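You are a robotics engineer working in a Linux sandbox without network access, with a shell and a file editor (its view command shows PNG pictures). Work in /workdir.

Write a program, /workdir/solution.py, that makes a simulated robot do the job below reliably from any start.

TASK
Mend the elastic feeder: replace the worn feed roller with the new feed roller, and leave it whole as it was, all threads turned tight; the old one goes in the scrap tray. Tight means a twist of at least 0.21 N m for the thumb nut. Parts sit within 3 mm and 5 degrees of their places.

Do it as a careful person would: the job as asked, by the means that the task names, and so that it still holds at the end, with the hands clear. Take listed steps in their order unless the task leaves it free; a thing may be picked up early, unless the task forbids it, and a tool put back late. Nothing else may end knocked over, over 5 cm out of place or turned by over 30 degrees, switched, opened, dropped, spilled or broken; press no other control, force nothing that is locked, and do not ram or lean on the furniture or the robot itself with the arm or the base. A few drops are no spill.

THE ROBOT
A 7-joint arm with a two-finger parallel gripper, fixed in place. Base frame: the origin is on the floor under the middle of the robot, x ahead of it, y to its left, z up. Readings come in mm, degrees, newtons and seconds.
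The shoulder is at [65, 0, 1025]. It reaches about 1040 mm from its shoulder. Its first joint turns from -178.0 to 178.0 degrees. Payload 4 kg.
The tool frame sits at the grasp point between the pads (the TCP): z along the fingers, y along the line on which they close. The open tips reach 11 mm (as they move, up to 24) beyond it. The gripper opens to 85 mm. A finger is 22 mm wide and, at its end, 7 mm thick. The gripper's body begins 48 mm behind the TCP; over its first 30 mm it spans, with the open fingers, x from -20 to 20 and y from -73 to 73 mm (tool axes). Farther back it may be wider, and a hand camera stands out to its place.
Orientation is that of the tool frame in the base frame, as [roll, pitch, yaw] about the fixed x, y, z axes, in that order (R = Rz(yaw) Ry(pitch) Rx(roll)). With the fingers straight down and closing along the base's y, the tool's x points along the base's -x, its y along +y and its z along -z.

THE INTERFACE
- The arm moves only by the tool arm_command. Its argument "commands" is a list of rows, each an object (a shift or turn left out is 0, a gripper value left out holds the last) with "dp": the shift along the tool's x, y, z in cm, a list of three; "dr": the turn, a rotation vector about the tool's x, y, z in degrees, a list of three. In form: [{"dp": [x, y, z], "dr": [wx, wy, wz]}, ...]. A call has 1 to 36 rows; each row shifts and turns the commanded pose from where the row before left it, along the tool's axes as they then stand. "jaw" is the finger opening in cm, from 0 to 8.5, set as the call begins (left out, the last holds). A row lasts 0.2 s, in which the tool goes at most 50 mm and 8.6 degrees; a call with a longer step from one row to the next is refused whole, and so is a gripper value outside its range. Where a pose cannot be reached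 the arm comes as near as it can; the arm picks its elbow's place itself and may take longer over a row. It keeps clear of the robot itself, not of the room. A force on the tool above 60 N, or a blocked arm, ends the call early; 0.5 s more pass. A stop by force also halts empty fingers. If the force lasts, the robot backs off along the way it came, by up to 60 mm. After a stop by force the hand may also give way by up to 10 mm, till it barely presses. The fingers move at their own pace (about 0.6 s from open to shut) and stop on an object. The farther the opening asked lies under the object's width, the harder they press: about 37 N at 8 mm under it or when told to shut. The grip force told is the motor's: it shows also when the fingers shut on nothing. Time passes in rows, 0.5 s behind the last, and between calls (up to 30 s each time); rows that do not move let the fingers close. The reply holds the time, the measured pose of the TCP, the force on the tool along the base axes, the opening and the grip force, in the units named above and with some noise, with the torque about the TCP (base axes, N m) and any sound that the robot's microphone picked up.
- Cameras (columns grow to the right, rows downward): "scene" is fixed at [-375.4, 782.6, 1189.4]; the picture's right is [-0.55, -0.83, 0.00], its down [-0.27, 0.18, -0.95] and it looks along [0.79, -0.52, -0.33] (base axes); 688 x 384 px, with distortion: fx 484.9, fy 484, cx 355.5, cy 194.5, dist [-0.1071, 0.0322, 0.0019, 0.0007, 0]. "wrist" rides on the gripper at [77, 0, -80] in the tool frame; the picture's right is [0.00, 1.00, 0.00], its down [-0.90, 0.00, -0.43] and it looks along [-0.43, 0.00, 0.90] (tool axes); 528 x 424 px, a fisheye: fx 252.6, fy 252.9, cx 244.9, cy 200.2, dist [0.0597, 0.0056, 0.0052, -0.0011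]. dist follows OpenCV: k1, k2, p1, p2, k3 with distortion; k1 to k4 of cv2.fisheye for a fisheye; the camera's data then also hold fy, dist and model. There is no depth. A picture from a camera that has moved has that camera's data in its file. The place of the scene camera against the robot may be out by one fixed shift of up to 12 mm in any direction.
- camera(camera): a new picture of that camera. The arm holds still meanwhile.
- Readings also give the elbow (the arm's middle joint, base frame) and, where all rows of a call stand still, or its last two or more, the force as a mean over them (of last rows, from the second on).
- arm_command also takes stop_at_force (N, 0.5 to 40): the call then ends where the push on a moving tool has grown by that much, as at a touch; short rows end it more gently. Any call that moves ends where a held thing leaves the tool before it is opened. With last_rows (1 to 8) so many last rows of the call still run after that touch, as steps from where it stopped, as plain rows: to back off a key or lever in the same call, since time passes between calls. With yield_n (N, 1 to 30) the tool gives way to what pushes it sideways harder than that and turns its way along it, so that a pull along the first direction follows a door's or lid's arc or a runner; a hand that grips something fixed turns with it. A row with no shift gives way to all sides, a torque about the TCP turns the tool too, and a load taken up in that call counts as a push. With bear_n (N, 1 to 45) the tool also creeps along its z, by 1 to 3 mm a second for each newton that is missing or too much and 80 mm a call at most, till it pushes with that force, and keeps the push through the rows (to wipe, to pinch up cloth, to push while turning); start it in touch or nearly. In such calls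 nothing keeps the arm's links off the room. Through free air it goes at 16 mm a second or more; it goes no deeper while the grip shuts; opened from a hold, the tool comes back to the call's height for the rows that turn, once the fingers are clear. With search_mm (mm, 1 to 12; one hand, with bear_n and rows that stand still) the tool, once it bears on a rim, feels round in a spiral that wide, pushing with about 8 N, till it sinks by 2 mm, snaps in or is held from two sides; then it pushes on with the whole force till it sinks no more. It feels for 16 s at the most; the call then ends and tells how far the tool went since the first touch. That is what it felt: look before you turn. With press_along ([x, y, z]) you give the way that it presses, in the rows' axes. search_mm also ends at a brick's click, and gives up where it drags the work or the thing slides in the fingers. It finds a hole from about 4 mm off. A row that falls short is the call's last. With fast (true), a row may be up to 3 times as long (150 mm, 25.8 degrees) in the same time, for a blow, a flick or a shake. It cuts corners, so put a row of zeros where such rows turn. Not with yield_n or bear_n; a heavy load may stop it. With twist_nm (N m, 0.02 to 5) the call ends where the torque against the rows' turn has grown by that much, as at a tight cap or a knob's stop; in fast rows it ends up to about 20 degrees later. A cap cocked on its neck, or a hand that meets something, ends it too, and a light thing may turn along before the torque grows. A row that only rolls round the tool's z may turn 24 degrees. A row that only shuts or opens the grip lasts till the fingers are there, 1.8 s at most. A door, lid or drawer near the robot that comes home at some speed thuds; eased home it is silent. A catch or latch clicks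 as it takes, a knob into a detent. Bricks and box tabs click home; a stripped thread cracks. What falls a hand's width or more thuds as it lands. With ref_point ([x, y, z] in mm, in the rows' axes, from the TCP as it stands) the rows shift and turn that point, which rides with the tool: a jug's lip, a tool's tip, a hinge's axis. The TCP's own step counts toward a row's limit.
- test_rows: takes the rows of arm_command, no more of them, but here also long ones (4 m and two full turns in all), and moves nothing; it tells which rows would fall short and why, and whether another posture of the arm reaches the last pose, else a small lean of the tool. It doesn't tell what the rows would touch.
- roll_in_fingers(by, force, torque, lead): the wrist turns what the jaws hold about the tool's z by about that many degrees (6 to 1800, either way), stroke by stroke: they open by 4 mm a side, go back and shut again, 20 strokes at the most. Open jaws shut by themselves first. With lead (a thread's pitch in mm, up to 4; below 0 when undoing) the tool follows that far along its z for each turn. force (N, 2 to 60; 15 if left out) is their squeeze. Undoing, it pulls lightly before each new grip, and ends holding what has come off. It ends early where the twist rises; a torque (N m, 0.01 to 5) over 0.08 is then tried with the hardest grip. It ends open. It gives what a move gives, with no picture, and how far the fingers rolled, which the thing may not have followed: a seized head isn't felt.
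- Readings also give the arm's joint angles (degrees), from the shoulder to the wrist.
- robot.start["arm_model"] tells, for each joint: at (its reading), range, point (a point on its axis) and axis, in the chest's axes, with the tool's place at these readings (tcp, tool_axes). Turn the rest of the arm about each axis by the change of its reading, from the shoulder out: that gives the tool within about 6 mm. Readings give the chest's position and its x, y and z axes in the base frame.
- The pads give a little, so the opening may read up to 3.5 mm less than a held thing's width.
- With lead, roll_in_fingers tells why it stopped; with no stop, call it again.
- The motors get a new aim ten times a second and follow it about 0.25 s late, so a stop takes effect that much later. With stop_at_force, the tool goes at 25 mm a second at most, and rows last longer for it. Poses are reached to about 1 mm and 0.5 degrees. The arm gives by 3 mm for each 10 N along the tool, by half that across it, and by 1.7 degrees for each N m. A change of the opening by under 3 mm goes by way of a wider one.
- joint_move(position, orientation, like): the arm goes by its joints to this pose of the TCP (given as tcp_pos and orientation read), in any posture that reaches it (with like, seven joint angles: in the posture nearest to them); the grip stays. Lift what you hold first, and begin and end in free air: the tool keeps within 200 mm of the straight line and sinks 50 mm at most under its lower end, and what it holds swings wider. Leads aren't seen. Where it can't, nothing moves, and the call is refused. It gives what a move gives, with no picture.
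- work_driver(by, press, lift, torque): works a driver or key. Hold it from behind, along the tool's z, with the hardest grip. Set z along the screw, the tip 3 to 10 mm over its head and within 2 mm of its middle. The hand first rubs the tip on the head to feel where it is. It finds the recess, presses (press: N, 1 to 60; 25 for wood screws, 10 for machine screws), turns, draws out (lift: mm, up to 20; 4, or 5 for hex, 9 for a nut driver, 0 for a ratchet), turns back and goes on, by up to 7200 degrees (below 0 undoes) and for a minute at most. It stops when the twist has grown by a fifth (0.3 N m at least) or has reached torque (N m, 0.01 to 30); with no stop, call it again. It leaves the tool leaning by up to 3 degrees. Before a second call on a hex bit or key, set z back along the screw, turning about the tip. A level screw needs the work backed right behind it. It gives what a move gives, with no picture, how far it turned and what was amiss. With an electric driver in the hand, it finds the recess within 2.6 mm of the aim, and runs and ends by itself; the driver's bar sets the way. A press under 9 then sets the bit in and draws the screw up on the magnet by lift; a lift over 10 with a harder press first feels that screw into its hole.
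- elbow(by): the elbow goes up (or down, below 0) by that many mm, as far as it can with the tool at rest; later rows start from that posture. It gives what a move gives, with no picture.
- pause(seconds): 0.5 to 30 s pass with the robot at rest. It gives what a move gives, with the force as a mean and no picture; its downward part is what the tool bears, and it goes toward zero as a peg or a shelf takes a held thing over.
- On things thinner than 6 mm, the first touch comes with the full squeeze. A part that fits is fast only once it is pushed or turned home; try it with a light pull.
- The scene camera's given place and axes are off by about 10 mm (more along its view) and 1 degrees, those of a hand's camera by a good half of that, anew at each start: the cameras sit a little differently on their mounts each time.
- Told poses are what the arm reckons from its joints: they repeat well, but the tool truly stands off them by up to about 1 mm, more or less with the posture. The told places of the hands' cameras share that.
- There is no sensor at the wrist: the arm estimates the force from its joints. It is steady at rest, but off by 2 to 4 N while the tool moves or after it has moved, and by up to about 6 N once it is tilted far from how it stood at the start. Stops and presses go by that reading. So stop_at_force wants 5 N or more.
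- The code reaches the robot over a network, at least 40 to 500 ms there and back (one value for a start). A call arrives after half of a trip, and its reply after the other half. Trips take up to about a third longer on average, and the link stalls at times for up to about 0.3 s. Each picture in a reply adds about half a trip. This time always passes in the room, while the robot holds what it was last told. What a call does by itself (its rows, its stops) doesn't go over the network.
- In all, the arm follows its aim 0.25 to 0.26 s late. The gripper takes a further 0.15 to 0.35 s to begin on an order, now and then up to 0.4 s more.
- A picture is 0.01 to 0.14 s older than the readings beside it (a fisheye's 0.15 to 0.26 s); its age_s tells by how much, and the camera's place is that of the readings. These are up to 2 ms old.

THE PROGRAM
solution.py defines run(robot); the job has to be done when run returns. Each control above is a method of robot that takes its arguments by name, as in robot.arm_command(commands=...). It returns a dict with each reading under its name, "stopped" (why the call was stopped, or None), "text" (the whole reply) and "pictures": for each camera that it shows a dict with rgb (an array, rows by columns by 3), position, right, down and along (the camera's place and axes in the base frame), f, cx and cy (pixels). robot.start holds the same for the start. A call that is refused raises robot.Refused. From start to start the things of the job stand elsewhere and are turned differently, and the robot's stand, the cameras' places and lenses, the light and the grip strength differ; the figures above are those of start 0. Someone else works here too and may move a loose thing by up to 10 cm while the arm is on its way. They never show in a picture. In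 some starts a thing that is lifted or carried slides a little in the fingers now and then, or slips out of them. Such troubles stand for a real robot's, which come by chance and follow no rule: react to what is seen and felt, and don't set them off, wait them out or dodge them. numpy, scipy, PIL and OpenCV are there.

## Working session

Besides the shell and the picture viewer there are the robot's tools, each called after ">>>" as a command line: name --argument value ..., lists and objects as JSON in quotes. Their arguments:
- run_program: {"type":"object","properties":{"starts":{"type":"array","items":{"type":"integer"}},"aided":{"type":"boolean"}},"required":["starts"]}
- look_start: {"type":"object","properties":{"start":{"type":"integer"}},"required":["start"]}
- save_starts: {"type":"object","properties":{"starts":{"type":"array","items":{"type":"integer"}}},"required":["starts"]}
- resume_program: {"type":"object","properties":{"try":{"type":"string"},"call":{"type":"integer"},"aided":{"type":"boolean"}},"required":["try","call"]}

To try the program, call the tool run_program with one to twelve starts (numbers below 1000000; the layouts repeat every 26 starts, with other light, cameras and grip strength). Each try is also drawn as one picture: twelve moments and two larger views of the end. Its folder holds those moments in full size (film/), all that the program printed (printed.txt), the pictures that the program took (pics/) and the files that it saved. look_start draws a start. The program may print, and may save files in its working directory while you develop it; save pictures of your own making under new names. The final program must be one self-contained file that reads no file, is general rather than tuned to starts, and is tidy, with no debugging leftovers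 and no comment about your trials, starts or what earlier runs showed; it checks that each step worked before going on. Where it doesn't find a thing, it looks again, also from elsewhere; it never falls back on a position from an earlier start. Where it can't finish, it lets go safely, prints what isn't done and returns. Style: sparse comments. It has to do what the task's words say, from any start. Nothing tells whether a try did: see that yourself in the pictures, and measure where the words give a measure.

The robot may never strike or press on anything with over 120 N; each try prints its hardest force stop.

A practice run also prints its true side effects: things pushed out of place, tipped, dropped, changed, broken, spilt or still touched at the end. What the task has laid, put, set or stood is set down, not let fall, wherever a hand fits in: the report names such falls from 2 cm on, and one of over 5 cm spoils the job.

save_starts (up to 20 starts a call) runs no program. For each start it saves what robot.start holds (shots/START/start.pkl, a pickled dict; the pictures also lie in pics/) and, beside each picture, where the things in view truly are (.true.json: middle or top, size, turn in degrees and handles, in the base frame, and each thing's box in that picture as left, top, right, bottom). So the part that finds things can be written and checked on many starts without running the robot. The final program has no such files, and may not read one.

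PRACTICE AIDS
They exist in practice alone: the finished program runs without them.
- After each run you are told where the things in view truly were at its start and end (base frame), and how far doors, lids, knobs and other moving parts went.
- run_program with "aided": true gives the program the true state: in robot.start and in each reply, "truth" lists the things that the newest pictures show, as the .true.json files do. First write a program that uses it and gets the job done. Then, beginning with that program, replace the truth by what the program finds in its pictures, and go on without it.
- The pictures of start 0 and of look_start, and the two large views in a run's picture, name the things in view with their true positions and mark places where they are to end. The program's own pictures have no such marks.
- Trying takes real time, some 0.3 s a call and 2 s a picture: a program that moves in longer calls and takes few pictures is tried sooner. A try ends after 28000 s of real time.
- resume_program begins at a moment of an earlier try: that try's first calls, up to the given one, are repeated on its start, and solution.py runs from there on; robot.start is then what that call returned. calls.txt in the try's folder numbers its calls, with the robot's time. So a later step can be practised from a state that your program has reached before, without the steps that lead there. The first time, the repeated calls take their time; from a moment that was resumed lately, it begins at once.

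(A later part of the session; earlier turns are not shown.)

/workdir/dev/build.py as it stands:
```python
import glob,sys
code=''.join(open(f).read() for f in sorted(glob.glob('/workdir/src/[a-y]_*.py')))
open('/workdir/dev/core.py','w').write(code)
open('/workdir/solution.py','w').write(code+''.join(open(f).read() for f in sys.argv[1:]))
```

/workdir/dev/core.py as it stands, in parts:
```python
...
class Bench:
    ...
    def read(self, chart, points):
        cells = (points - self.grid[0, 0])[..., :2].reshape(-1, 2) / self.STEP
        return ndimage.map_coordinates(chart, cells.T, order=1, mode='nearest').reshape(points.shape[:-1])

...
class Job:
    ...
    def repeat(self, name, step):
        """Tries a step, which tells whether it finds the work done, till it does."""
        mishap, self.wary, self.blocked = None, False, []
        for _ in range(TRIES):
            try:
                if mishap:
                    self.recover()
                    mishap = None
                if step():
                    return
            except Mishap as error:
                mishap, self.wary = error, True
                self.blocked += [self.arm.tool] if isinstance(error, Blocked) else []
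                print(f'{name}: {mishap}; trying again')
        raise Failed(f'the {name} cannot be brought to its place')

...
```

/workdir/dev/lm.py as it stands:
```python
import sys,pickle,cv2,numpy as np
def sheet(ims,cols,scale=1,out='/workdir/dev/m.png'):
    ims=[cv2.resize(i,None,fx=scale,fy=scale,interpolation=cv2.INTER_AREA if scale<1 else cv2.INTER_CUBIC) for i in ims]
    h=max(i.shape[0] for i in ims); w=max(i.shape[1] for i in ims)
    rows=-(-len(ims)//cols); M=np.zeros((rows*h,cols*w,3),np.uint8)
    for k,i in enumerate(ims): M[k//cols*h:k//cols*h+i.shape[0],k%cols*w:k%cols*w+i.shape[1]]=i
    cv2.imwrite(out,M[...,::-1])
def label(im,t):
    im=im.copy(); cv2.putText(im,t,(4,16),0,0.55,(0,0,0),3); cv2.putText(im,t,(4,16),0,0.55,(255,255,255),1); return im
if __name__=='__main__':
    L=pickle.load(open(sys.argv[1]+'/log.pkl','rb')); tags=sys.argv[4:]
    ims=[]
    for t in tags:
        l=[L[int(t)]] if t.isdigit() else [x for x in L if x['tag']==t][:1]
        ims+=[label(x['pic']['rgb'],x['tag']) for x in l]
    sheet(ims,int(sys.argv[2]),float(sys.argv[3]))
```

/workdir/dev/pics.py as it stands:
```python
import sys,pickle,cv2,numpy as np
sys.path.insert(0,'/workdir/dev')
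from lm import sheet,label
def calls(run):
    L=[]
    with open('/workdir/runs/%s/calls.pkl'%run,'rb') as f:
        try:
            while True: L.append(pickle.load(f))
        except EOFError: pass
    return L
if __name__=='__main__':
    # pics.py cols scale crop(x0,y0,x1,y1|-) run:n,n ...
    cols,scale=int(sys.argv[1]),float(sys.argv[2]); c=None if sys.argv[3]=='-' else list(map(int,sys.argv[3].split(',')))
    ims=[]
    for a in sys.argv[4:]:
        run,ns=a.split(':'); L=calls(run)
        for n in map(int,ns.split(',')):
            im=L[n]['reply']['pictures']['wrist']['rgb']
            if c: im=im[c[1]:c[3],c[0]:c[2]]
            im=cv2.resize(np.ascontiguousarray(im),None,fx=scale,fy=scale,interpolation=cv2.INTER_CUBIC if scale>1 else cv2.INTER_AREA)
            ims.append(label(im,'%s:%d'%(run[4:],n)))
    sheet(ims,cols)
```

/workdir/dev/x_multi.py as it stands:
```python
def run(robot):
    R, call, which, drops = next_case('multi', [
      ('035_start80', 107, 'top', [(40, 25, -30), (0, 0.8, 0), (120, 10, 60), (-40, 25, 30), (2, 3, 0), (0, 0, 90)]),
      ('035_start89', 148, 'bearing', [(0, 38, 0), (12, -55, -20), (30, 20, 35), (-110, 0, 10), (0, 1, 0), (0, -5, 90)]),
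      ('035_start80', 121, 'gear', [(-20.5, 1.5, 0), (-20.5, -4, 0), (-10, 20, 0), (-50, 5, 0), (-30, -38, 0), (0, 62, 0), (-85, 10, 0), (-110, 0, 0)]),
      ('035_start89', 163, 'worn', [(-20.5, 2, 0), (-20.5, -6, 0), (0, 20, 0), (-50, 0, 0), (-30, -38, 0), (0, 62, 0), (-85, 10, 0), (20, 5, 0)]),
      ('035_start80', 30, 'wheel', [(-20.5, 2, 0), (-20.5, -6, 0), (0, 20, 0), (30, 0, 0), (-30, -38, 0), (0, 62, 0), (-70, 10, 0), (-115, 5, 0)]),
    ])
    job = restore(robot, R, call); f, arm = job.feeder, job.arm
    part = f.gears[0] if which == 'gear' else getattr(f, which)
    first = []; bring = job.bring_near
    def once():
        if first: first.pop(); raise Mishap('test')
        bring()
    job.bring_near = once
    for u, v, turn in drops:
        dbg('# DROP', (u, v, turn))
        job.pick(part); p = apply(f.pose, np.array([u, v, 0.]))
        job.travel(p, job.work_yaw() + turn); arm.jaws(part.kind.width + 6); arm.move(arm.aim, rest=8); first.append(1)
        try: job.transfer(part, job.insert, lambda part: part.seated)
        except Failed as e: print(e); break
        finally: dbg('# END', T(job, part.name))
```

```bash
cd /workdir; dev/story.sh 043;  dev/story.sh 044
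```

```text
DROP (0, 38, 0); grip52; q.76/.35; found@18 r- t19/20; NO ROOM; shove; q.81/.36; found@34 r- t0/0; along -80; grip52; q.85/.35; found@58 r- t0/0; grip52; feel; found@75 r0.0 t0/0; END [' [ 1.  1. 54.] tilt 0 yaw -0']; 
DROP (12, -55, -20); grip52; q.83/.40; found@94 r- t0/2; along 20; grip52; q.85/.36; found@116 r- t0/0; grip52; feel; found@132 r0.0 t0/0; END [' [ 1.  0. 54.] tilt 0 yaw -0']; 
DROP (30, 20, 35); grip52; q.74/.33; q.79/.35; found@162 r- t18/18; grip52; q.86/.36; found@184 r- t0/0; grip52; !!190 bearing plate: it slipped from the fingers; q.85/.37; found@202 r- t0/0; grip52; feel; found@219 r0.0 t0/0; END [' [ 1.  1. 54.] tilt 0 yaw -0']; 
DROP (-110, 0, 10); grip52; q.87/.34; q.85/.36; found@251 r- t0/0; along 20; grip52; q.85/.35; found@274 r- t0/0; grip52; feel; found@290 r0.0 t0/0; END [' [ 1.  2. 54.] tilt 0 yaw -0']; 
DROP (0, 1, 0); grip52; q.75/.36; found@308 r0.0 t0/0; grip52; found@325 r0.0 t0/0; END [' [ 1.  1. 54.] tilt 0 yaw -0']; 
DROP (0, -5, 90); grip52; q.23/.21; q; NOTFOUND@343 r- t0/63; survey; q.21; q; survey; q.30/.23; q.30/.25; q; NOTFOUND@377 r- t0/63; q; !!377 the bearing plate is not to be found; END [' [ 11. -19.  65.] tilt 63 yaw -78']; 

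DROP (-20.5, 1.5, 0); grip39; q.65/.35; found@17 r0.0 t0/0; grip39; feel; found@31 r0.0 t0/0; END [' [-19.   1.  63.] tilt 0 yaw -0', ' [21.  1. 63.] tilt 0 yaw 8']; 
DROP (-20.5, -4, 0); grip39; q.84/.22; q.75/.24; found@58 r- t27/27; grip40; q.83; found@78 r- t0/0; grip40; feel; found@92 r0.0 t0/0; END [' [-20.   1.  63.] tilt 0 yaw 61', ' [22.  0. 63.] tilt 0 yaw 8']; 
DROP (-10, 20, 0); grip40; q.42/.35; q.64/.63; q.43/.42; q.59/.50; q.38/.38; q.56/.48; found@129 r- t74/0 err[ 84.4  14.3 -24.3]; grip31; !!133 gear: the fingers did not close on it; q.43/.38; q.58/.48; found@144 r- t75/0 err[ 85.6  12.3 -26.2]; grip31; !!148 gear: the fingers did not close on it; q.44/.37; q.56/.52; found@159 r- t61/0 err[ 93.3   5.4 -30.9]; grip31; !!163 gear: the fingers did not close on it; q.45/.38; q.32/.31; q.42/.41; NOTFOUND@184 r- t0/0 err[ 6.   2.4 10.1]; survey; q.73/.41; q.34/.23; q.43/.39; NOTFOUND@204 r- t0/90; q.35/.34; q.41/.40; NOTFOUND@216 r- t0/90; q.53/.51; q.39/.38; q.47/.46; NOTFOUND@226 r- t54/0 err[ 11.5  49.1 -36.1]; q.34/.31; q.39/.37; NOTFOUND@238 r- t48/0 err[244.6  -5.5 -46.4]; survey; q.77/.72; q.32/.22; q.44/.37; NOTFOUND@261 r- t0/90; q.26/.25; q.43/.42; NOTFOUND@271 r- t0/90; q.52/.46; q.39/.33; q.48/.42; NOTFOUND@281 r- t74/0 err[-50.5  40.6  10.3]; q.22/.21; q.37/.36; NOTFOUND@292 r- t50/90; !!292 the gear is not to be found; END [' [ 44. 225.  19.] tilt 90 yaw 22']; 
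```

```bash
cd /workdir; grep -n "ranked\|find_near\| pic " runs/044_start80/dbg.txt | awk -F: '{$1="";print}' | sed -n '/ 10[0-9] pic/,/ 21[0-9] pic/p' | cut -c1-170 | paste -sd' ' | sed 's/ pic [a-z\/]*//g; s/  */ /g' | fold -w 4000; python dev/pics.py 3 0.85 - 044_start80:$(grep " pic " runs/044_start80/dbg.txt | awk '($1>120 && $1<130)||($1>190 && $1<205) {printf "%s\n",$1}' | sed -n '2p;4p;6,9p' | paste -sd,)
```

```text
 102 104 107 109 # ranked 0.45 ['[ 411. -390. 771.] 12 q0.42', '[ 498. -440. 769.] 14 q0.35'] # ranked 0.5 ['[ 408. -271. 716.] 51 q0.64', '[ 391. -271. 716.] 50 q0.63'] 112 114 117 119 # ranked 0.45 ['[ 412. -371. 785.] 8 q0.43', '[ 418. -373. 755.] 5 q0.42'] # ranked 0.5 ['[ 473. -369. 746.] 72 q0.59', '[ 356. -351. 774.] 80 q0.50'] 122 124 127 129 # ranked 0.45 ['[ 499. -432. 756.] 8 q0.38', '[ 417. -387. 775.] 1 q0.38'] # ranked 0.5 ['[ 493. -383. 745.] 74 q0.56', '[ 402. -325. 734.] 62 q0.48'] # find_near True gear rise None tilt 74 true [411.0, -392.0, 768.0] err [ 84.4 14.3 -24.3] yaw 159.0/-118.6 tilt 0 (150s) 137 139 142 144 # ranked 0.45 ['[ 417. -391. 772.] 7 q0.43', '[ 448. -412. 754.] 14 q0.38'] # ranked 0.5 ['[ 494. -385. 743.] 75 q0.58', '[ 511. -395. 743.] 75 q0.48'] # find_near True gear rise None tilt 75 true [411.0, -392.0, 768.0] err [ 85.6 12.3 -26.2] yaw 159.0/-118.2 tilt 0 (45s) 152 154 157 159 # ranked 0.45 ['[ 415. -390. 772.] 8 q0.44', '[ 447. -412. 754.] 14 q0.37'] # ranked 0.5 ['[ 507. -382. 734.] 61 q0.56', '[ 664. -439. 728.] 51 q0.52'] # find_near True gear rise None tilt 61 true [411.0, -392.0, 768.0] err [ 93.3 5.4 -30.9] yaw 159.0/-119.4 tilt 0 (42s) 167 169 172 174 # ranked 0.45 ['[ 416. -390. 772.] 7 q0.45', '[ 498. -435. 753.] 7 q0.38'] 177 179 182 184 # ranked 0.45 ['[ 415. -394. 780.] 6 q0.32', '[ 364. -370.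 755.] 8 q0.31'] # ranked 0.5 ['[ 258. -267. 713.] 49 q0.42', '[ 413. -352. 740.] 85 q0.41'] # find_near False gear rise None tilt 0 true [411.0, -392.0, 768.0] err [ 6. 2.4 10.1] yaw 159.0/34.3 tilt 0 (79s) 188 191 194 # ranked 0.25 ['[ 84. -416. 705.] 0 q0.73', '[ 281. -584. 704.] 0 q0.41'] 197 199 202 204 # ranked 0.45 ['[ 98. -411. 716.] 4 q0.34', '[ 103. -411. 705.] 8 q0.23'] # ranked 0.5 ['[ -2. -420. 727.] 61 q0.43', '[ 6. -518. 718.] 58 q0.39'] # find_near False gear rise None tilt 0 true [284.0, -578.0, 724.0] err - yaw -7.0/3.8 tilt 90 (20s) 207 209 212
```

View /workdir/dev/m.png

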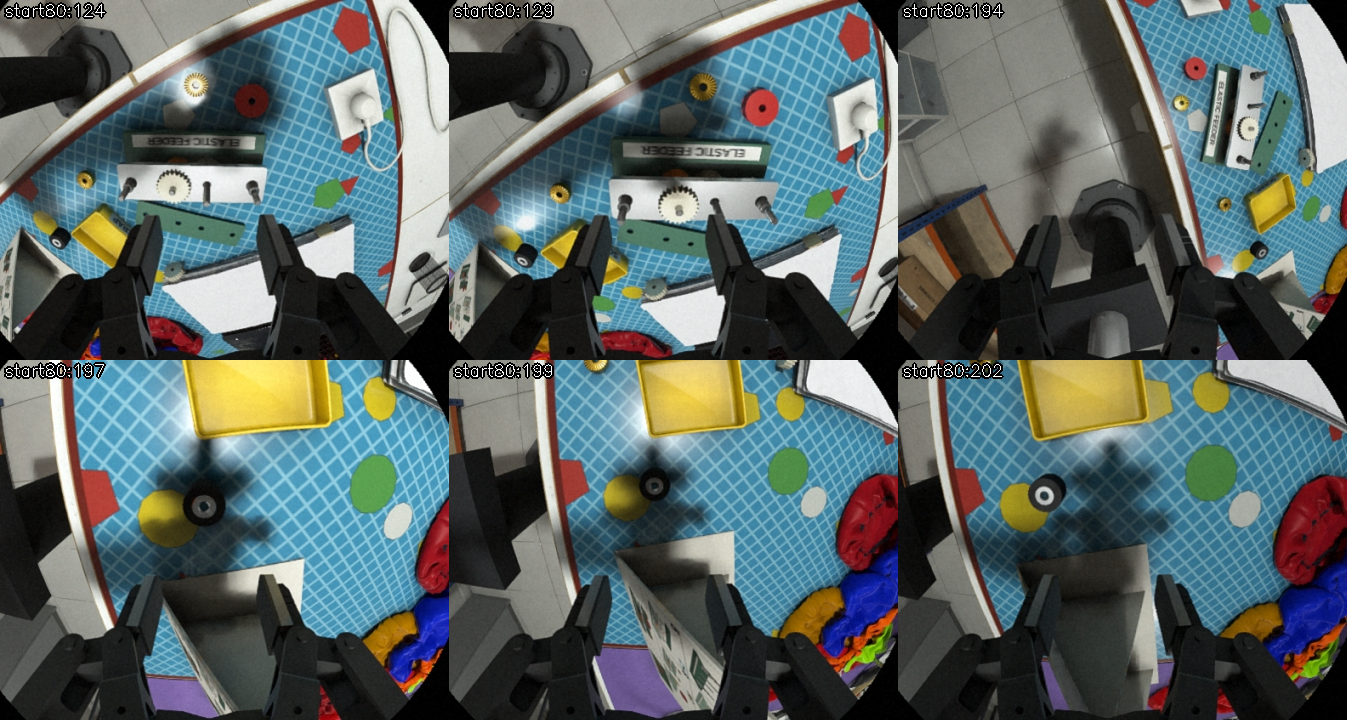

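```bash
cd /workdir; for d in runs/0{0,1}[0-9]_* runs/035_*; do f=$d/dbg.txt; [ -f $f ] || continue; grep -q "DROP\|# CASE" $f && continue; grep -B1 "!!!!!.*\(slipped\|slid\)" $f | grep -v "^--" | paste - - | sed "s|^|$(basename $d) |" | sed 's/ F \[[^]]*\]//; s/the commanded pose is now the measured one//; s/trying again//; s/\[[-0-9. ]*, [-0-9. ]*, [-0-9. ]*\] w/w/' | cut -c1-220; done
```

```text
014_start25 185 502 park/travel/move n=12 [727.6, 119.0, 846.0] w 28.8 j7 68  {'heard': 'thud'} 	!!!!! gear: it slipped from the fingers; 
014_start38  35 84 park/set_down n=22 sf=9 [718.6, -45.5, 743.3] w 36.7 j7 84 stopped in row 22: the force on the tool changed by as much as was asked; the commanded pose now lies on the row's line,  	!!!!! hand wheel: i
014_start38 100 358 park/travel/move n=19 [679.5, 60.6, 850.7] w 23.5 j7 101 stopped in row 10: the held thing left the tool;  {'heard': 'thud'} 	!!!!! thumb nut: it slipped from the fingers; 
014_start38 259 703 fasten/pick/rise n=8 [690.2, 56.5, 835.7] w 20.9 j7 -59 stopped in row 8: the held thing left the tool;   	!!!!! thumb nut: it slipped from the fingers; 
014_start43 113 384 park/set_down n=22 sf=9 [506.0, 33.2, 794.2] w 43.3 j7 73 stopped in row 12: the held thing left the tool;   	!!!!! top plate: it slipped from the fingers; 
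014_start43 209 614 pick/rise n=8 [381.4, 408.9, 828.5] w 43.3 j7 -1 stopped in row 8: the held thing left the tool;   	!!!!! bearing plate: it slipped from the fingers; 
035_start85 154 425 park/travel/move n=10 [220.1, -480.3, 844.3] w 42.9 j7 82 stopped in row 10: the held thing left the tool;   	!!!!! bearing plate: it slipped from the fingers; 
035_start85 289 681 insert/lower n=18 sf=5 [411.5, -457.4, 825.5] w 43.2 j7 17 stopped in row 8: the held thing left the tool;   	!!!!! top plate: it slipped from the fingers; 
035_start87 109 376 park/travel/move n=6 [548.0, 12.9, 843.8] w 43.2 j7 -38  {'heard': 'thud'} 	!!!!! top plate: it slipped from the fingers; 
035_start88  96 332 pick/rise n=4 sf=14 [357.2, 437.8, 849.1] w 18.7 j7 155   	!!!!! thumb nut: it slipped from the fingers; 
035_start88 185 507 park/set_down n=22 sf=9 [601.8, 316.4, 826.9] w 42.9 j7 46 stopped in row 6: the held thing left the tool;  {'heard': 'thud'} 	!!!!! bearing plate: it slipped from the fingers; 
035_start88 238 605 insert/travel/move n=5 [381.2, 512.1, 845.3] w 42.9 j7 -10 stopped in row 5: the held thing left the tool;   	!!!!! bearing plate: it slipped from the fingers; 
```

```bash
cd /workdir; grep " pic " runs/044_start80/dbg.txt | awk '($1>204 && $1<217) {printf "%s ",$1}'; python dev/pics.py 2 1.2 - 044_start80:$(grep " pic " runs/044_start80/dbg.txt | awk '($1>204 && $1<217) {printf "%s\n",$1}' | paste -sd,)
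```

```text
207 209 212 216 
```

View /workdir/dev/m.png

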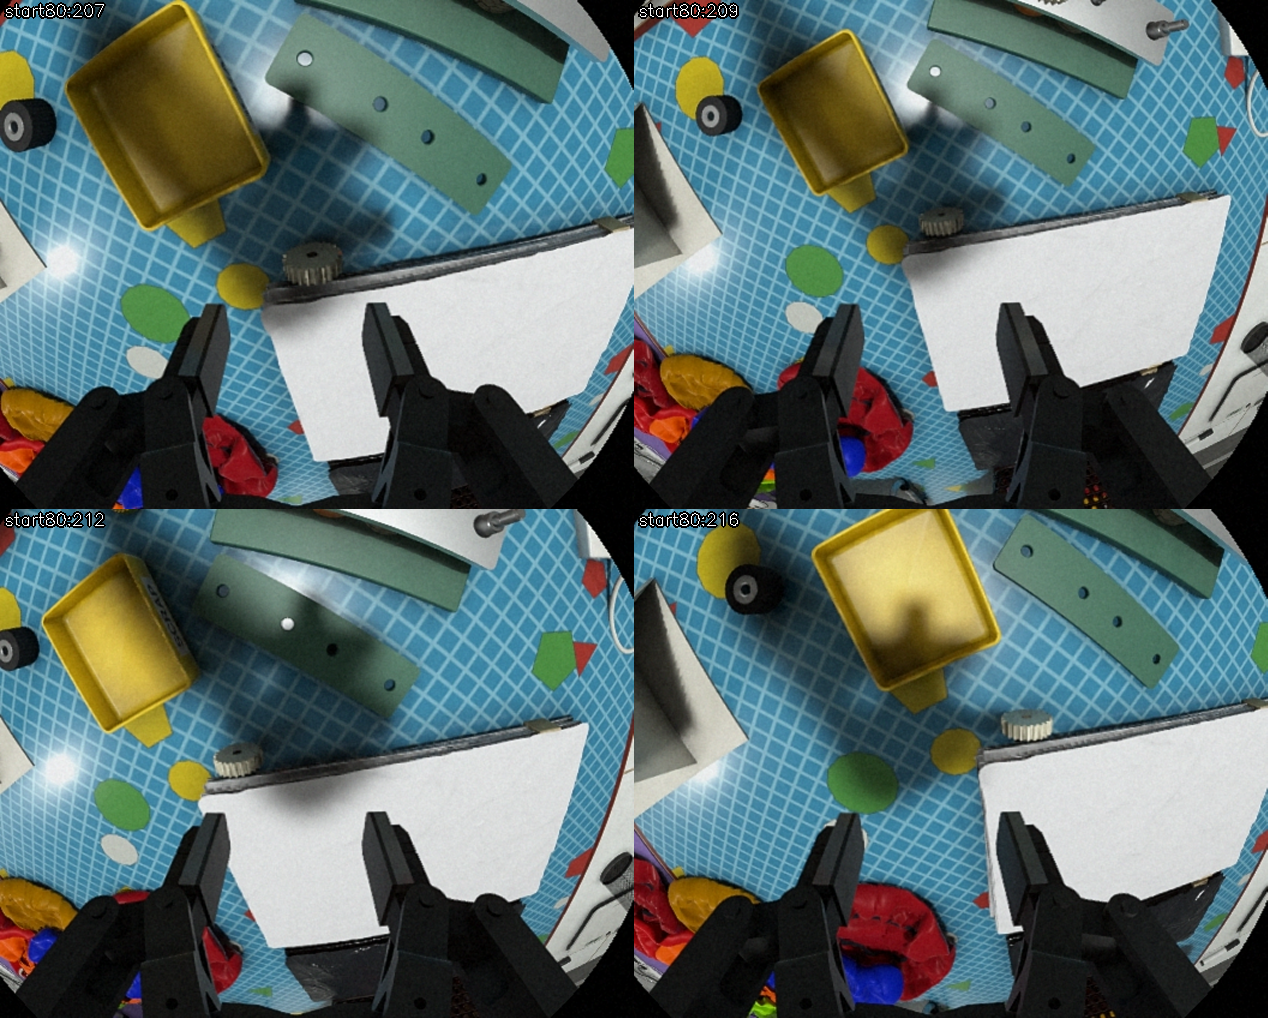

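```bash
cd /workdir; python - <<'E'
s=open('/workdir/dev/x_multi.py').read()
s=s.replace("""(-115, 5, 0)]),
""","""(-115, 5, 0)]),
      ('035_start80', 121, 'gear', [(-50, 5, 0), (-30, -38, 0), (0, 62, 0), (-85, 10, 0), (-110, 0, 0), (-20, -14, 0), (-20, 30, 0)]),
""")
open('/workdir/dev/x_multi.py','w').write(s)
E
echo 3 > dev/case_multi.txt; python dev/build.py dev/harness.py dev/x_multi.py
```

```text
(no output)
```

>>> resume_program --try "035_start89" --call 163 --aided true

```text
start 89: the program ran to its end; ended at 1771 s after 700 calls; force stops 0; side effects: ef worn was dropped, not set down; picture: runs/045_start89/film.png
truly, at the start (base frame, mm): elastic feeder base middle [667.0, 13.0, 754.0], turned -151.0 degrees; feed roller middle [489.0, -70.0, 719.0], turned -42.0 degrees; pinch roller middle [649.0, 3.0, 735.0], turned -151.0 degrees; bearing plate middle [667.0, 13.0, 758.0], turned -151.0 degrees; top plate middle [667.0, 13.0, 781.0], turned -151.0 degrees; hand wheel middle [685.0, 23.0, 794.0], turned -151.0 degrees; thumb nut middle [735.0, 51.0, 792.0], turned -151.0 degrees; thumb nut middle [599.0, -25.0, 792.0], turned -151.0 degrees; worn feed roller middle [685.0, 23.0, 735.0], turned -151.0 degrees; scrap top [539.0, -192.0, 708.0], turned 152.0 degrees
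truly, at the end (base frame, mm): elastic feeder base middle [667.0, 13.0, 754.0], turned -151.0 degrees; feed roller middle [489.0, -70.0, 719.0], turned -42.0 degrees; pinch roller middle [649.0, 3.0, 735.0], turned -151.0 degrees; bearing plate middle [717.0, -98.0, 708.0], turned -165.0 degrees; gear middle [497.0, -287.0, 710.0], turned -136.0 degrees; gear middle [526.0, -337.0, 710.0], turned 157.0 degrees; top plate middle [692.0, 166.0, 708.0], turned -136.0 degrees; hand wheel middle [572.0, 68.0, 713.0], turned -60.0 degrees; thumb nut middle [503.0, 2.0, 711.0], turned -155.0 degrees; thumb nut middle [432.0, -237.0, 711.0], turned -108.0 degrees; worn feed roller middle [673.0, -67.0, 727.0], turned 29.0 degrees; scrap top [539.0, -192.0, 708.0], turned 152.0 degrees; poly mailer middle [904.0, -225.0, 734.0], its own corners [[845.0, -459.0, 733.0], [1141.0, -190.0, 735.0], [962.0, 9.0, 733.0], [666.0, -260.0, 733.0]], 100% lying open; iron plug middle [856.0, 191.0, 725.0], turned 45.0 degrees; scrap tray middle [539.0, -192.0, 720.0], turned 152.0 degrees; banded mailer bundle middle [905.0, -226.0, 718.0], turned 41.0 degrees
worn feed roller: test; trying again
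worn feed roller: test; trying again
worn feed roller: test; trying again
worn feed roller: test; trying again
worn feed roller: test; trying again
worn feed roller: it slipped from the fingers; trying again
worn feed roller: test; trying again
worn feed roller: it does not go on; trying again
worn feed roller: test; trying again
worn feed roller: test; trying again
the worn feed roller is not to be found
```

>>> resume_program --try "035_start80" --call 30 --aided true

```text
start 80: the program ran to its end; ended at 910 s after 519 calls; force stops 0; side effects: none; picture: runs/046_start80/film.png
truly, at the start (base frame, mm): elastic feeder base middle [429.0, -402.0, 754.0], turned 151.0 degrees; feed roller middle [97.0, -411.0, 719.0], turned 179.0 degrees; pinch roller middle [412.0, -392.0, 735.0], turned 151.0 degrees; bearing plate middle [429.0, -402.0, 758.0], turned 151.0 degrees; gear middle [447.0, -412.0, 768.0], turned 151.0 degrees; gear middle [412.0, -392.0, 768.0], turned 158.0 degrees; top plate middle [429.0, -402.0, 781.0], turned 151.0 degrees; hand wheel middle [447.0, -412.0, 794.0], turned 151.0 degrees; thumb nut middle [497.0, -440.0, 792.0], turned 151.0 degrees; thumb nut middle [361.0, -364.0, 792.0], turned 151.0 degrees; worn feed roller middle [447.0, -412.0, 735.0], turned 151.0 degrees; scrap top [215.0, -455.0, 708.0], turned 100.0 degrees
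truly, at the end (base frame, mm): elastic feeder base middle [429.0, -402.0, 754.0], turned 151.0 degrees; feed roller middle [97.0, -411.0, 719.0], turned 179.0 degrees; pinch roller middle [412.0, -392.0, 735.0], turned 151.0 degrees; bearing plate middle [429.0, -402.0, 758.0], turned 151.0 degrees; top plate middle [429.0, -402.0, 781.0], turned 151.0 degrees; hand wheel middle [447.0, -412.0, 794.0], turned -164.0 degrees; thumb nut middle [497.0, -440.0, 792.0], turned 151.0 degrees; thumb nut middle [361.0, -364.0, 792.0], turned 151.0 degrees; worn feed roller middle [447.0, -412.0, 735.0], turned 151.0 degrees; scrap top [215.0, -455.0, 708.0], turned 100.0 degrees; iron plug middle [690.0, -420.0, 725.0], turned 0.0 degrees; scrap tray middle [215.0, -455.0, 720.0], turned 100.0 degrees; poly mailer middle [430.0, -748.0, 734.0], its own corners [[224.0, -873.0, 733.0], [623.0, -891.0, 735.0], [636.0, -624.0, 733.0], [237.0, -606.0, 733.0]], 100% lying open; banded mailer bundle middle [430.0, -750.0, 718.0], turned -4.0 degrees
hand wheel: test; trying again
hand wheel: test; trying again
hand wheel: it is upside down; trying again
hand wheel: test; trying again
hand wheel: test; trying again
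hand wheel: test; trying again
hand wheel: test; trying again
hand wheel: it is upside down; trying again
hand wheel: test; trying again
hand wheel: test; trying again
hand wheel: it is upside down; trying again
```

>>> resume_program --try "035_start80" --call 121 --aided true

```text
start 80: the program ran to its end; ended at 649 s after 170 calls; force stops 0; side effects: ef base is still touched; picture: runs/047_start80/film.png
truly, at the start (base frame, mm): elastic feeder base middle [429.0, -402.0, 754.0], turned 151.0 degrees; feed roller middle [97.0, -411.0, 719.0], turned 179.0 degrees; pinch roller middle [412.0, -392.0, 735.0], turned 151.0 degrees; bearing plate middle [429.0, -402.0, 758.0], turned 151.0 degrees; gear middle [447.0, -412.0, 768.0], turned 151.0 degrees; gear middle [412.0, -392.0, 768.0], turned 158.0 degrees; top plate middle [429.0, -402.0, 781.0], turned 151.0 degrees; hand wheel middle [447.0, -412.0, 794.0], turned 151.0 degrees; thumb nut middle [497.0, -440.0, 792.0], turned 151.0 degrees; thumb nut middle [361.0, -364.0, 792.0], turned 151.0 degrees; worn feed roller middle [447.0, -412.0, 735.0], turned 151.0 degrees; scrap top [215.0, -455.0, 708.0], turned 100.0 degrees
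truly, at the end (base frame, mm): elastic feeder base middle [429.0, -402.0, 754.0], turned 151.0 degrees; feed roller middle [97.0, -411.0, 719.0], turned 179.0 degrees; pinch roller middle [411.0, -392.0, 735.0], turned 151.0 degrees; bearing plate middle [429.0, -403.0, 758.0], turned 151.0 degrees; gear middle [491.0, -349.0, 710.0], turned 152.0 degrees; gear middle [411.0, -393.0, 768.0], turned 159.0 degrees; top plate middle [369.0, -496.0, 708.0], turned 136.0 degrees; hand wheel middle [552.0, -348.0, 713.0], turned -146.0 degrees; thumb nut middle [259.0, -337.0, 711.0], turned 102.0 degrees; thumb nut middle [489.0, -301.0, 711.0], turned 165.0 degrees; worn feed roller middle [447.0, -412.0, 735.0], turned 151.0 degrees; scrap top [215.0, -455.0, 708.0], turned 100.0 degrees; iron plug middle [690.0, -420.0, 725.0], turned 0.0 degrees; scrap tray middle [215.0, -455.0, 720.0], turned 100.0 degrees; poly mailer middle [430.0, -748.0, 734.0], its own corners [[223.0, -872.0, 733.0], [623.0, -891.0, 735.0], [637.0, -624.0, 733.0], [237.0, -605.0, 733.0]], 100% lying open; banded mailer bundle middle [430.0, -750.0, 718.0], turned -4.0 degrees
gear: test; trying again
gear: test; trying again
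gear: something is in the way of the hand; trying again
gear: something is in the way of the hand; trying again
gear: something is in the way of the hand; trying again
gear: something is in the way of the hand; trying again
gear: something is in the way of the hand; trying again
gear: something is in the way of the hand; trying again
gear: something is in the way of the hand; trying again
gear: something is in the way of the hand; trying again
gear: something is in the way of the hand; trying again
the gear cannot be brought to its place
```

```bash
cd /workdir; dev/story.sh 045;  dev/story.sh 046; dev/story.sh 047
```

```text
DROP (-20.5, 2, 0); grip39; q.62/.31; found@19 r0.0 t0/0; grip39; feel; found@33 r0.0 t0/0; END [' [-19.   0.  31.] tilt 0 yaw -0']; 
DROP (-20.5, -6, 0); grip39; q.35/.34; q.61/.38; q.43/.37; q.33/.27; NOTFOUND@62 r- t86/117; survey; q.49/.42; q.41/.37; q.39; NOTFOUND@82 r- t0/117; q.50/.47; q.41/.38; q.21/.13; NOTFOUND@92 r- t41/117; q.10/.10; q.16/.14; NOTFOUND@105 r- t85/117; survey; q.59/.45; q.40/.37; q.36/.26; NOTFOUND@128 r- t0/117; q.46; q.35/.34; q.66/.30; found@138 r- t14/117; grip40; q.34/.29; q.60/.38; found@158 r- t85/90; grip39; quarter; q.82/.23; found@197 r- t0/None; grip40; feel; found@215 r0.0 t0/None; END []; 
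DROP (0, 20, 0); grip39; q.32/.30; q.57/.20; q.31/.30; q.50/.23; NOTFOUND@244 r- t86/90; survey; q.15; q.63/.47; q.32/.30; q.47/.27; NOTFOUND@265 r- t90/90; survey; q.20/.18; q.60/.50; q.30/.28; q.52/.23; found@288 r- t88/90; grip40; quarter; q.84/.21; found@328 r- t0/0; grip40; feel; found@346 r0.0 t0/0; END [' [-19.   1.  31.] tilt 0 yaw 60']; 
DROP (-50, 0, 0); grip40; q.72/.36; found@364 r- t22/22; grip40; q.81/.23; found@385 r- t0/0; grip39; feel; found@399 r0.0 t0/0; END [' [-19.   0.  31.] tilt 0 yaw 76']; 
DROP (-30, -38, 0); grip39; q.76/.39; found@417 r- t0/0; grip40; !!422 worn feed roller: it slipped from the fingers; q.75/.33; found@433 r- t0/0; grip40; feel; found@447 r0.0 t0/0; END [' [-19.   1.  31.] tilt 0 yaw -18']; 
DROP (0, 62, 0); grip40; q.61/.29; found@466 r- t0/37; grip39; feel; !!498 worn feed roller: it does not go on; q.76/.23; found@513 r- t0/0; grip39; feel; found@528 r0.0 t0/0; END [' [-19.   1.  31.] tilt 0 yaw 51']; 
DROP (-85, 10, 0); grip39; q.69/.38; q.70/.26; found@558 r- t20/153; grip40; q.80/.20; found@579 r- t0/180; grip40; feel; found@596 r0.0 t0/None; END []; 
DROP (20, 5, 0); grip40; q.35/.34; q.68/.24; q.36/.33; q.29/.27; NOTFOUND@627 r- t73/69; survey; q.37/.34; q.37/.33; q.23/.15; NOTFOUND@647 r- t0/69; q.66/.44; q.36/.33; q.29/.23; NOTFOUND@657 r- t79/69; q.12/.11; q.15/.15; NOTFOUND@667 r- t85/69; survey; q.52/.32; q.36/.34; q.31/.23; NOTFOUND@690 r- t0/69; q.59/.43; q.36/.33; q.29/.20; NOTFOUND@700 r- t0/69; !!700 the worn feed roller is not to be found; END [' [35. 73. 23.] tilt 69 yaw -0']; 

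DROP (-20.5, 2, 0); grip44; q.79/.37; found@17 r- t20/20; grip44; q.88/.27; found@38 r- t0/0; grip44; feel; found@54 r0.0 t0/0; END [' [-20.   1.  90.] tilt 0 yaw -82']; 
DROP (-20.5, -6, 0); grip44; q.68/.31; q.75/.26; found@81 r- t0/180; grip43; !!88 hand wheel: it is upside down; quarter; q.84/.16; found@146 r- t0/0; grip42; found@159 r0.0 t0/0; END [' [-20.   1.  89.] tilt 0 yaw 15']; 
DROP (0, 20, 0); grip42; q.82/.34; found@176 r- t0/0; grip42; found@189 r0.0 t0/0; END [' [-19.   1.  89.] tilt 0 yaw 14']; 
DROP (30, 0, 0); grip42; q.81/.32; found@206 r- t0/0; grip42; found@219 r0.0 t0/0; END [' [-20.   1.  89.] tilt 0 yaw 15']; 
DROP (-30, -38, 0); grip42; q.87/.26; q.90/.24; found@246 r- t0/0; grip44; feel; found@261 r0.0 t0/0; END [' [-20.   2.  90.] tilt 0 yaw 31']; 
DROP (0, 62, 0); grip44; q.75/.14; q.76/.16; found@289 r- t0/180; grip42; !!296 hand wheel: it is upside down; quarter; q.86/.21; found@353 r- t0/0; grip42; found@368 r0.0 t0/0; END [' [-20.   1.  90.] tilt 0 yaw -75']; 
DROP (-70, 10, 0); grip42; q.10; q.28/.25; NOTFOUND@385 r- t0/0 err[276.  136.9   0.5]; survey; q.97; q.84/.30; found@407 r- t0/0; grip44; found@425 r0.0 t0/0; END [' [-20.   1.  90.] tilt 0 yaw 31']; 
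DROP (-115, 5, 0); grip44; q.79/.19; found@442 r- t0/180; grip43; !!449 hand wheel: it is upside down; quarter; q.86/.17; found@505 r- t0/0; grip42; feel; found@519 r0.0 t0/0; END [' [-19.   1.  90.] tilt 0 yaw 45']; 

DROP (-50, 5, 0); grip39; q.77/.35; found@17 r- t0/0; grip40; feel; found@31 r0.0 t0/0; END [' [-18.   1.  63.] tilt 0 yaw -0', ' [22.  0. 63.] tilt 0 yaw 8']; 
DROP (-30, -38, 0); grip39; q.83/.23; found@48 r- t0/180; !!51 gear: something is in the way of the hand; q.84/.21; found@62 r- t0/180; !!65 gear: something is in the way of the hand; q.85/.21; found@77 r- t0/180; !!80 gear: something is in the way of the hand; q.85/.22; found@91 r- t0/180; !!94 gear: something is in the way of the hand; q.85/.22; found@106 r- t0/180; !!109 gear: something is in the way of the hand; q.84/.22; found@120 r- t0/180; !!123 gear: something is in the way of the hand; q.85/.23; found@135 r- t0/180; !!138 gear: something is in the way of the hand; q.83/.21; found@151 r- t0/180; !!155 gear: something is in the way of the hand; q.84/.21; found@167 r- t0/180; !!170 gear: something is in the way of the hand; !!170 the gear cannot be brought to its place; END [' [-28. -76.   5.] tilt 180 yaw 1', ' [21.  1. 63.] tilt 0 yaw 8']; 
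```

```bash
cd /workdir; grep "reach_down" runs/047_start80/dbg.txt | cut -c1-120 | tail -9; python dev/pics.py 3 0.85 - 047_start80:$(grep " pic " runs/047_start80/dbg.txt | awk '($1>40 && $1<49) {printf "%s\n",$1}' | sed -n '1p;2p' | paste -sd,) 045_start89:$(grep " pic " runs/045_start89/dbg.txt | awk '($1>617 && $1<628)||($1>50 && $1<63) {printf "%s\n",$1}' | sed -n '1p;2p;4p;5p;6p;7p;8p' | paste -sd,)
```

```text
 51 463 pick/reach_down n=24 sf=10 [493.0, -349.4, 738.4] [179.6, -0.2, 65.9] F [1.1, -0.7, 3.3] w 54.9 j7 61 stopped in
 65 485 pick/reach_down n=24 sf=10 [493.0, -349.7, 740.4] [179.5, 0.1, 35.8] F [0.3, -1.2, 2.1] w 54.3 j7 32 stopped in 
 80 510 pick/reach_down n=24 sf=10 [493.3, -349.5, 740.6] [-179.9, -0.2, 96.3] F [0.4, 0.3, 2.1] w 54.3 j7 90 stopped in
 94 533 pick/reach_down n=24 sf=10 [492.5, -350.7, 740.6] [179.9, 0.0, 6.4] F [0.0, -0.3, 2.8] w 54.3 j7 6 stopped in ro
109 558 pick/reach_down n=24 sf=10 [493.2, -348.9, 740.5] [179.6, -0.1, -39.3] F [2.2, -0.4, 1.8] w 54.3 j7 -34 stopped 
123 580 pick/reach_down n=24 sf=10 [493.3, -350.2, 740.3] [179.6, 0.2, 36.0] F [-0.2, -0.2, 3.8] w 54.3 j7 34 stopped in
138 602 pick/reach_down n=24 sf=10 [493.8, -349.8, 740.4] [179.3, 0.2, 35.9] F [1.1, 0.5, 2.3] w 54.3 j7 34 stopped in r
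155 627 pick/reach_down n=24 sf=10 [494.0, -351.3, 740.1] [179.2, 0.1, 35.8] F [-0.2, 0.5, 3.9] w 54.9 j7 34 stopped in 
170 649 pick/reach_down n=24 sf=10 [493.5, -350.0, 740.6] [179.6, 0.1, 36.3] F [0.3, -0.8, 2.2] w 54.9 j7 35 stopped in 
```

View /workdir/dev/m.png

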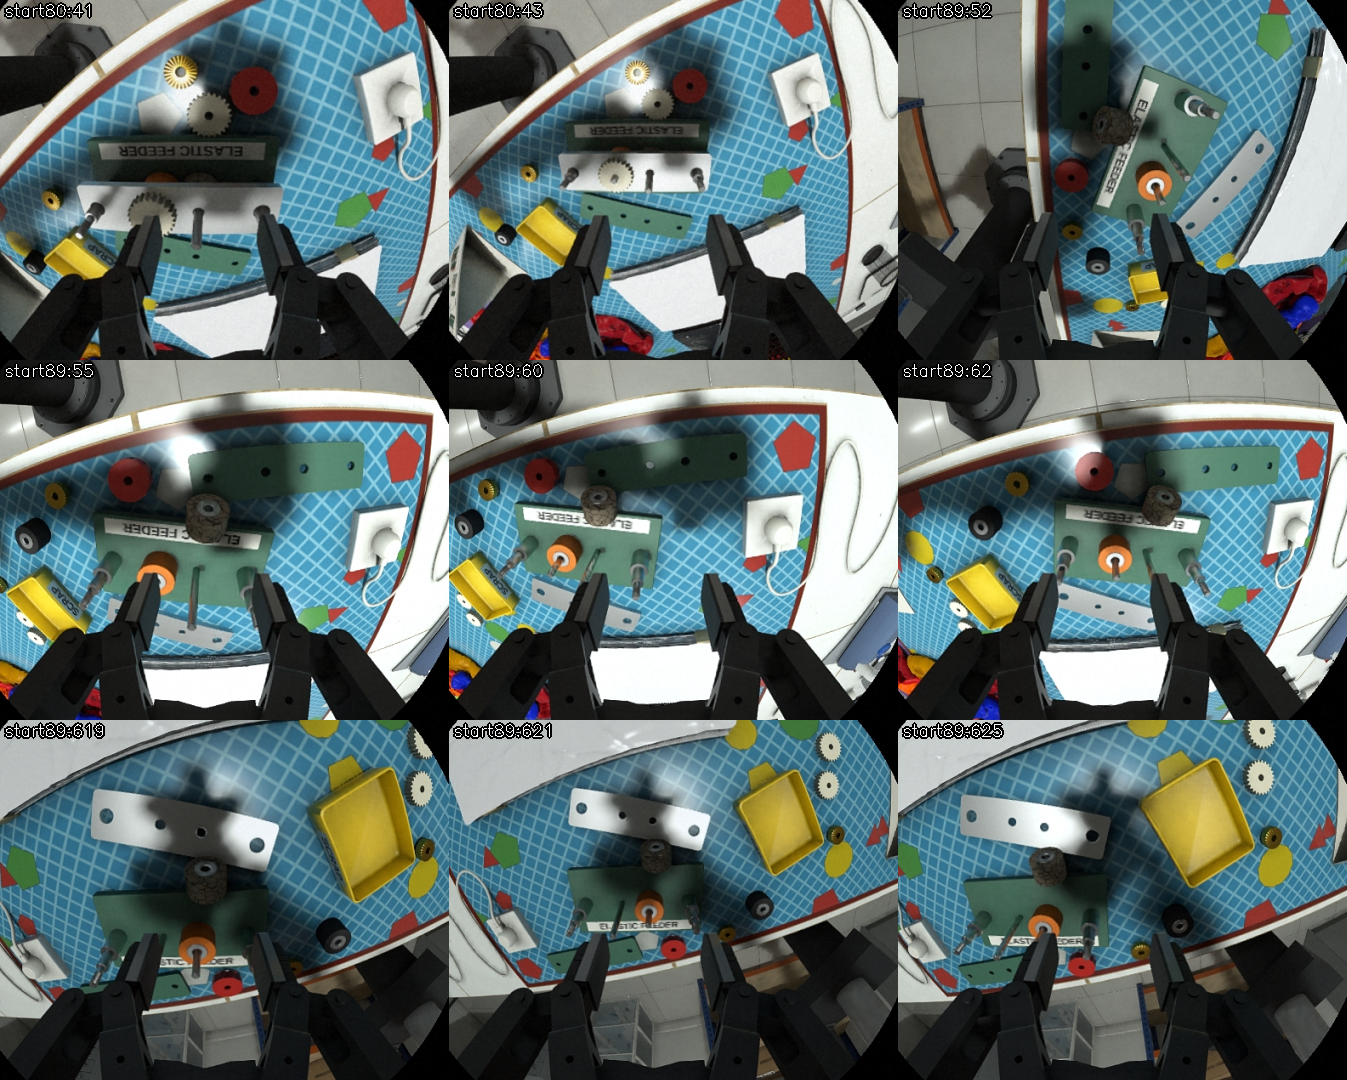

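```bash
cd /workdir; cat dev/t_exam.py; for d in runs/0{1[5-9],[2-4][0-9]}_*; do grep -H "find_near.*true.*tilt \([4-9][0-9]\|1[0-3][0-9]\) " $d/dbg.txt | grep -v plate | sed 's/.*runs.//; s/.dbg.txt: *# find_near//; s/rise.*true/true/; s/err.*tilt/tilt/; s/(.*//' | awk '{$2="";print}' | sort -u; done
```

```text
from tum import *
from t_ramp import PC
import time,sys,core,tum
np.set_printoptions(precision=0,suppress=True)
class B:
    level=704.
    def holds(s,p): return True
def job_at(run,ns):
    V=[view(run,n) for n in ns]; j=Job.__new__(Job); f=j.feeder=Feeder(); f.pose=V[-1].st['feeder']; j.held=None; j.bench=B(); j.bench.level=f.pose[2,3]
    for p,(r,pl) in zip(f.parts,V[0].st['parts']): p.rise,p.place=r,pl
    return j,V
_r=core.ranked
def ranked(found,least):
    out=[];
    for p,q in sorted(found,key=lambda s:-s[1]):
        if all(norm(p[:3,3]-o[:3,3])>6 for o,_ in out): out.append((p,q))
    LOG.append(' '.join('%.2f'%q for _,q in out[:3])); return _r(found,least)
core.ranked=ranked
def test(run,ns,pick,point=None):
    global LOG
    j,V=job_at(run,ns); part=pick(j.feeder); point=j.feeder.place_of(part)[:3,3] if point is None else point
    part.rise=None; part.place=pose(point); LOG=[]; t=time.time(); P=j.examine(part,V,point)
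    c=point if P is None else apply(P,UP*part.kind.height/2)
    tr=min([t for v in V for t in v.truth if t['name']==part.name.replace('new ','')],key=lambda t:norm(t['centre']-c))
    print(run[2:],part.name,'true',apply(inv(j.feeder.pose),np.array(tr['centre'])),tr['tilt'],'->','NONE' if P is None else 'err %s tilt %.0f'%(c-tr['centre'],tilt_of(P)),LOG,'%.0fs'%(time.time()-t),flush=True)
if __name__=='__main__':
    if sys.argv[1]=='a':
        for run,ns in PC: test(run,ns,lambda f:f.top); tum._C.clear()
        test('019_start6',(258,260),lambda f:f.gears[1],np.array([619,-49,704.]))
    if sys.argv[1]=='b':
        for run,kind,ns,c,hd in CASES:
            test(run,ns[1:],lambda f:min((p for p in f.parts if p.kind is kind),key=lambda p:gap(f.place_of(p)[:3,3],c)),np.array(c,float))
044_start80  gear true [284.0, -578.0, 724.0] tilt 90
045_start89  worn feed roller true [440.0, -173.0, 724.0] tilt 90
045_start89  worn feed roller true [655.0, 84.0, 730.0] tilt 117
045_start89  worn feed roller true [673.0, -67.0, 727.0] tilt 69
045_start89  worn feed roller true [749.0, -38.0, 724.0] tilt 90
```

```bash
cd /workdir; cat dev/tum.py | cut -c1-400; for r in 044_start80 045_start89; do awk '/ pic vantages/{a=a" "$1; n++} /# ranked 0.45/{split(a,x," "); m=length(x); printf "(%s,%s,%s,%s) ", x[m-3],x[m-2],x[m-1],x[m]} / pic .*survey/{printf "s%s ", $1}' runs/$r/dbg.txt; echo; done
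```

```text
import sys; sys.path.insert(0,'/workdir/dev')
from pics import calls
from lm import sheet,label
import cv2,numpy as np
from core import *
CASES=[('018_start31',NEW_ROLLER,(51,53,56,58),(407,-69,724),-115),('018_start2',NEW_ROLLER,(53,55,61,65),(34,-616,724),-164),
('018_start31',WHEEL,(158,160,163,167),(641,-67,726),64),('018_start2',WHEEL,(172,174,177,181),(204,-310,726),-149),
('018_start31',NUT,(288,290,293,295),(545,110,719),51),('018_start2',NUT,(441,443,446,448),(251,-311,719),17),
('018_start31',GEAR,(437,439,443,445),(390,-445,724),-130),('018_start2',GEAR,(371,373,377,379),(298,-286,724),31)]
_C={}
def view(run,n):
    if run not in _C: _C[run]=calls(run)
    L=_C[run]; st=L[n]['state']; v=View(L[n]['reply']['pictures']['wrist'],st['tool']@st['mount'],st['tool'],st['width']); v.st=st; v.truth=L[n]['reply'].get('truth'); return v
if __name__=='__main__':
    ims=[]
    for run,kind,ns,c,hd in CASES:
        for n in ns[1:]:
            v=view(run,n); u=tuple(map(float,v.project(np.array([c],float))[0]))
            im=cv2.getRectSubPix(v.picture['rgb'],(70,70),u); m=colour_mask(cv2.getRectSubPix(v.rgb,(70,70),u),kind.colour)
            ims.append(cv2.resize(np.hstack([im,np.dstack([m*np.uint8(255)]*3)]),None,fx=1.5,fy=1.5,interpolation=cv2.INTER_NEAREST))
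    sheet(ims,6)
(10,12,15,17) (41,43,46,48) (51,53,56,58) (71,73,76,78) (102,104,107,109) (112,114,117,119) (122,124,127,129) (137,139,142,144) (152,154,157,159) (167,169,172,174) (177,179,182,184) s188 s191 s194 (197,199,202,204) (207,209,212,216) (219,221,224,226) (229,231,234,238) s242 s245 s248 s251 (254,256,259,261) (264,266,269,271) (274,276,279,281) (285,287,290,292) 
(11,13,17,19) (44,47,50,52) (55,57,60,62) s66 s69 s72 (75,77,80,82) (85,87,90,92) (96,98,101,105) s109 s112 s115 s118 (121,123,126,128) (131,133,136,138) (151,153,156,158) (190,192,195,197) (226,228,231,233) (237,239,242,244) s249 s252 s255 (258,260,263,265) s269 s272 s275 s278 (281,283,286,288) (321,323,326,328) (357,359,362,364) (378,380,383,385) (410,412,415,417) (426,428,431,433) (459,461,464,466) (506,508,511,513) (539,541,545,548) (551,553,556,558) (572,574,577,579) (607,609,612,614) (619,621,625,627) s631 s634 s637 (640,642,645,647) (650,652,655,657) (661,663,665,667) s671 s674 s677 s680 (683,685,688,690) (693,695,698,700) 
```

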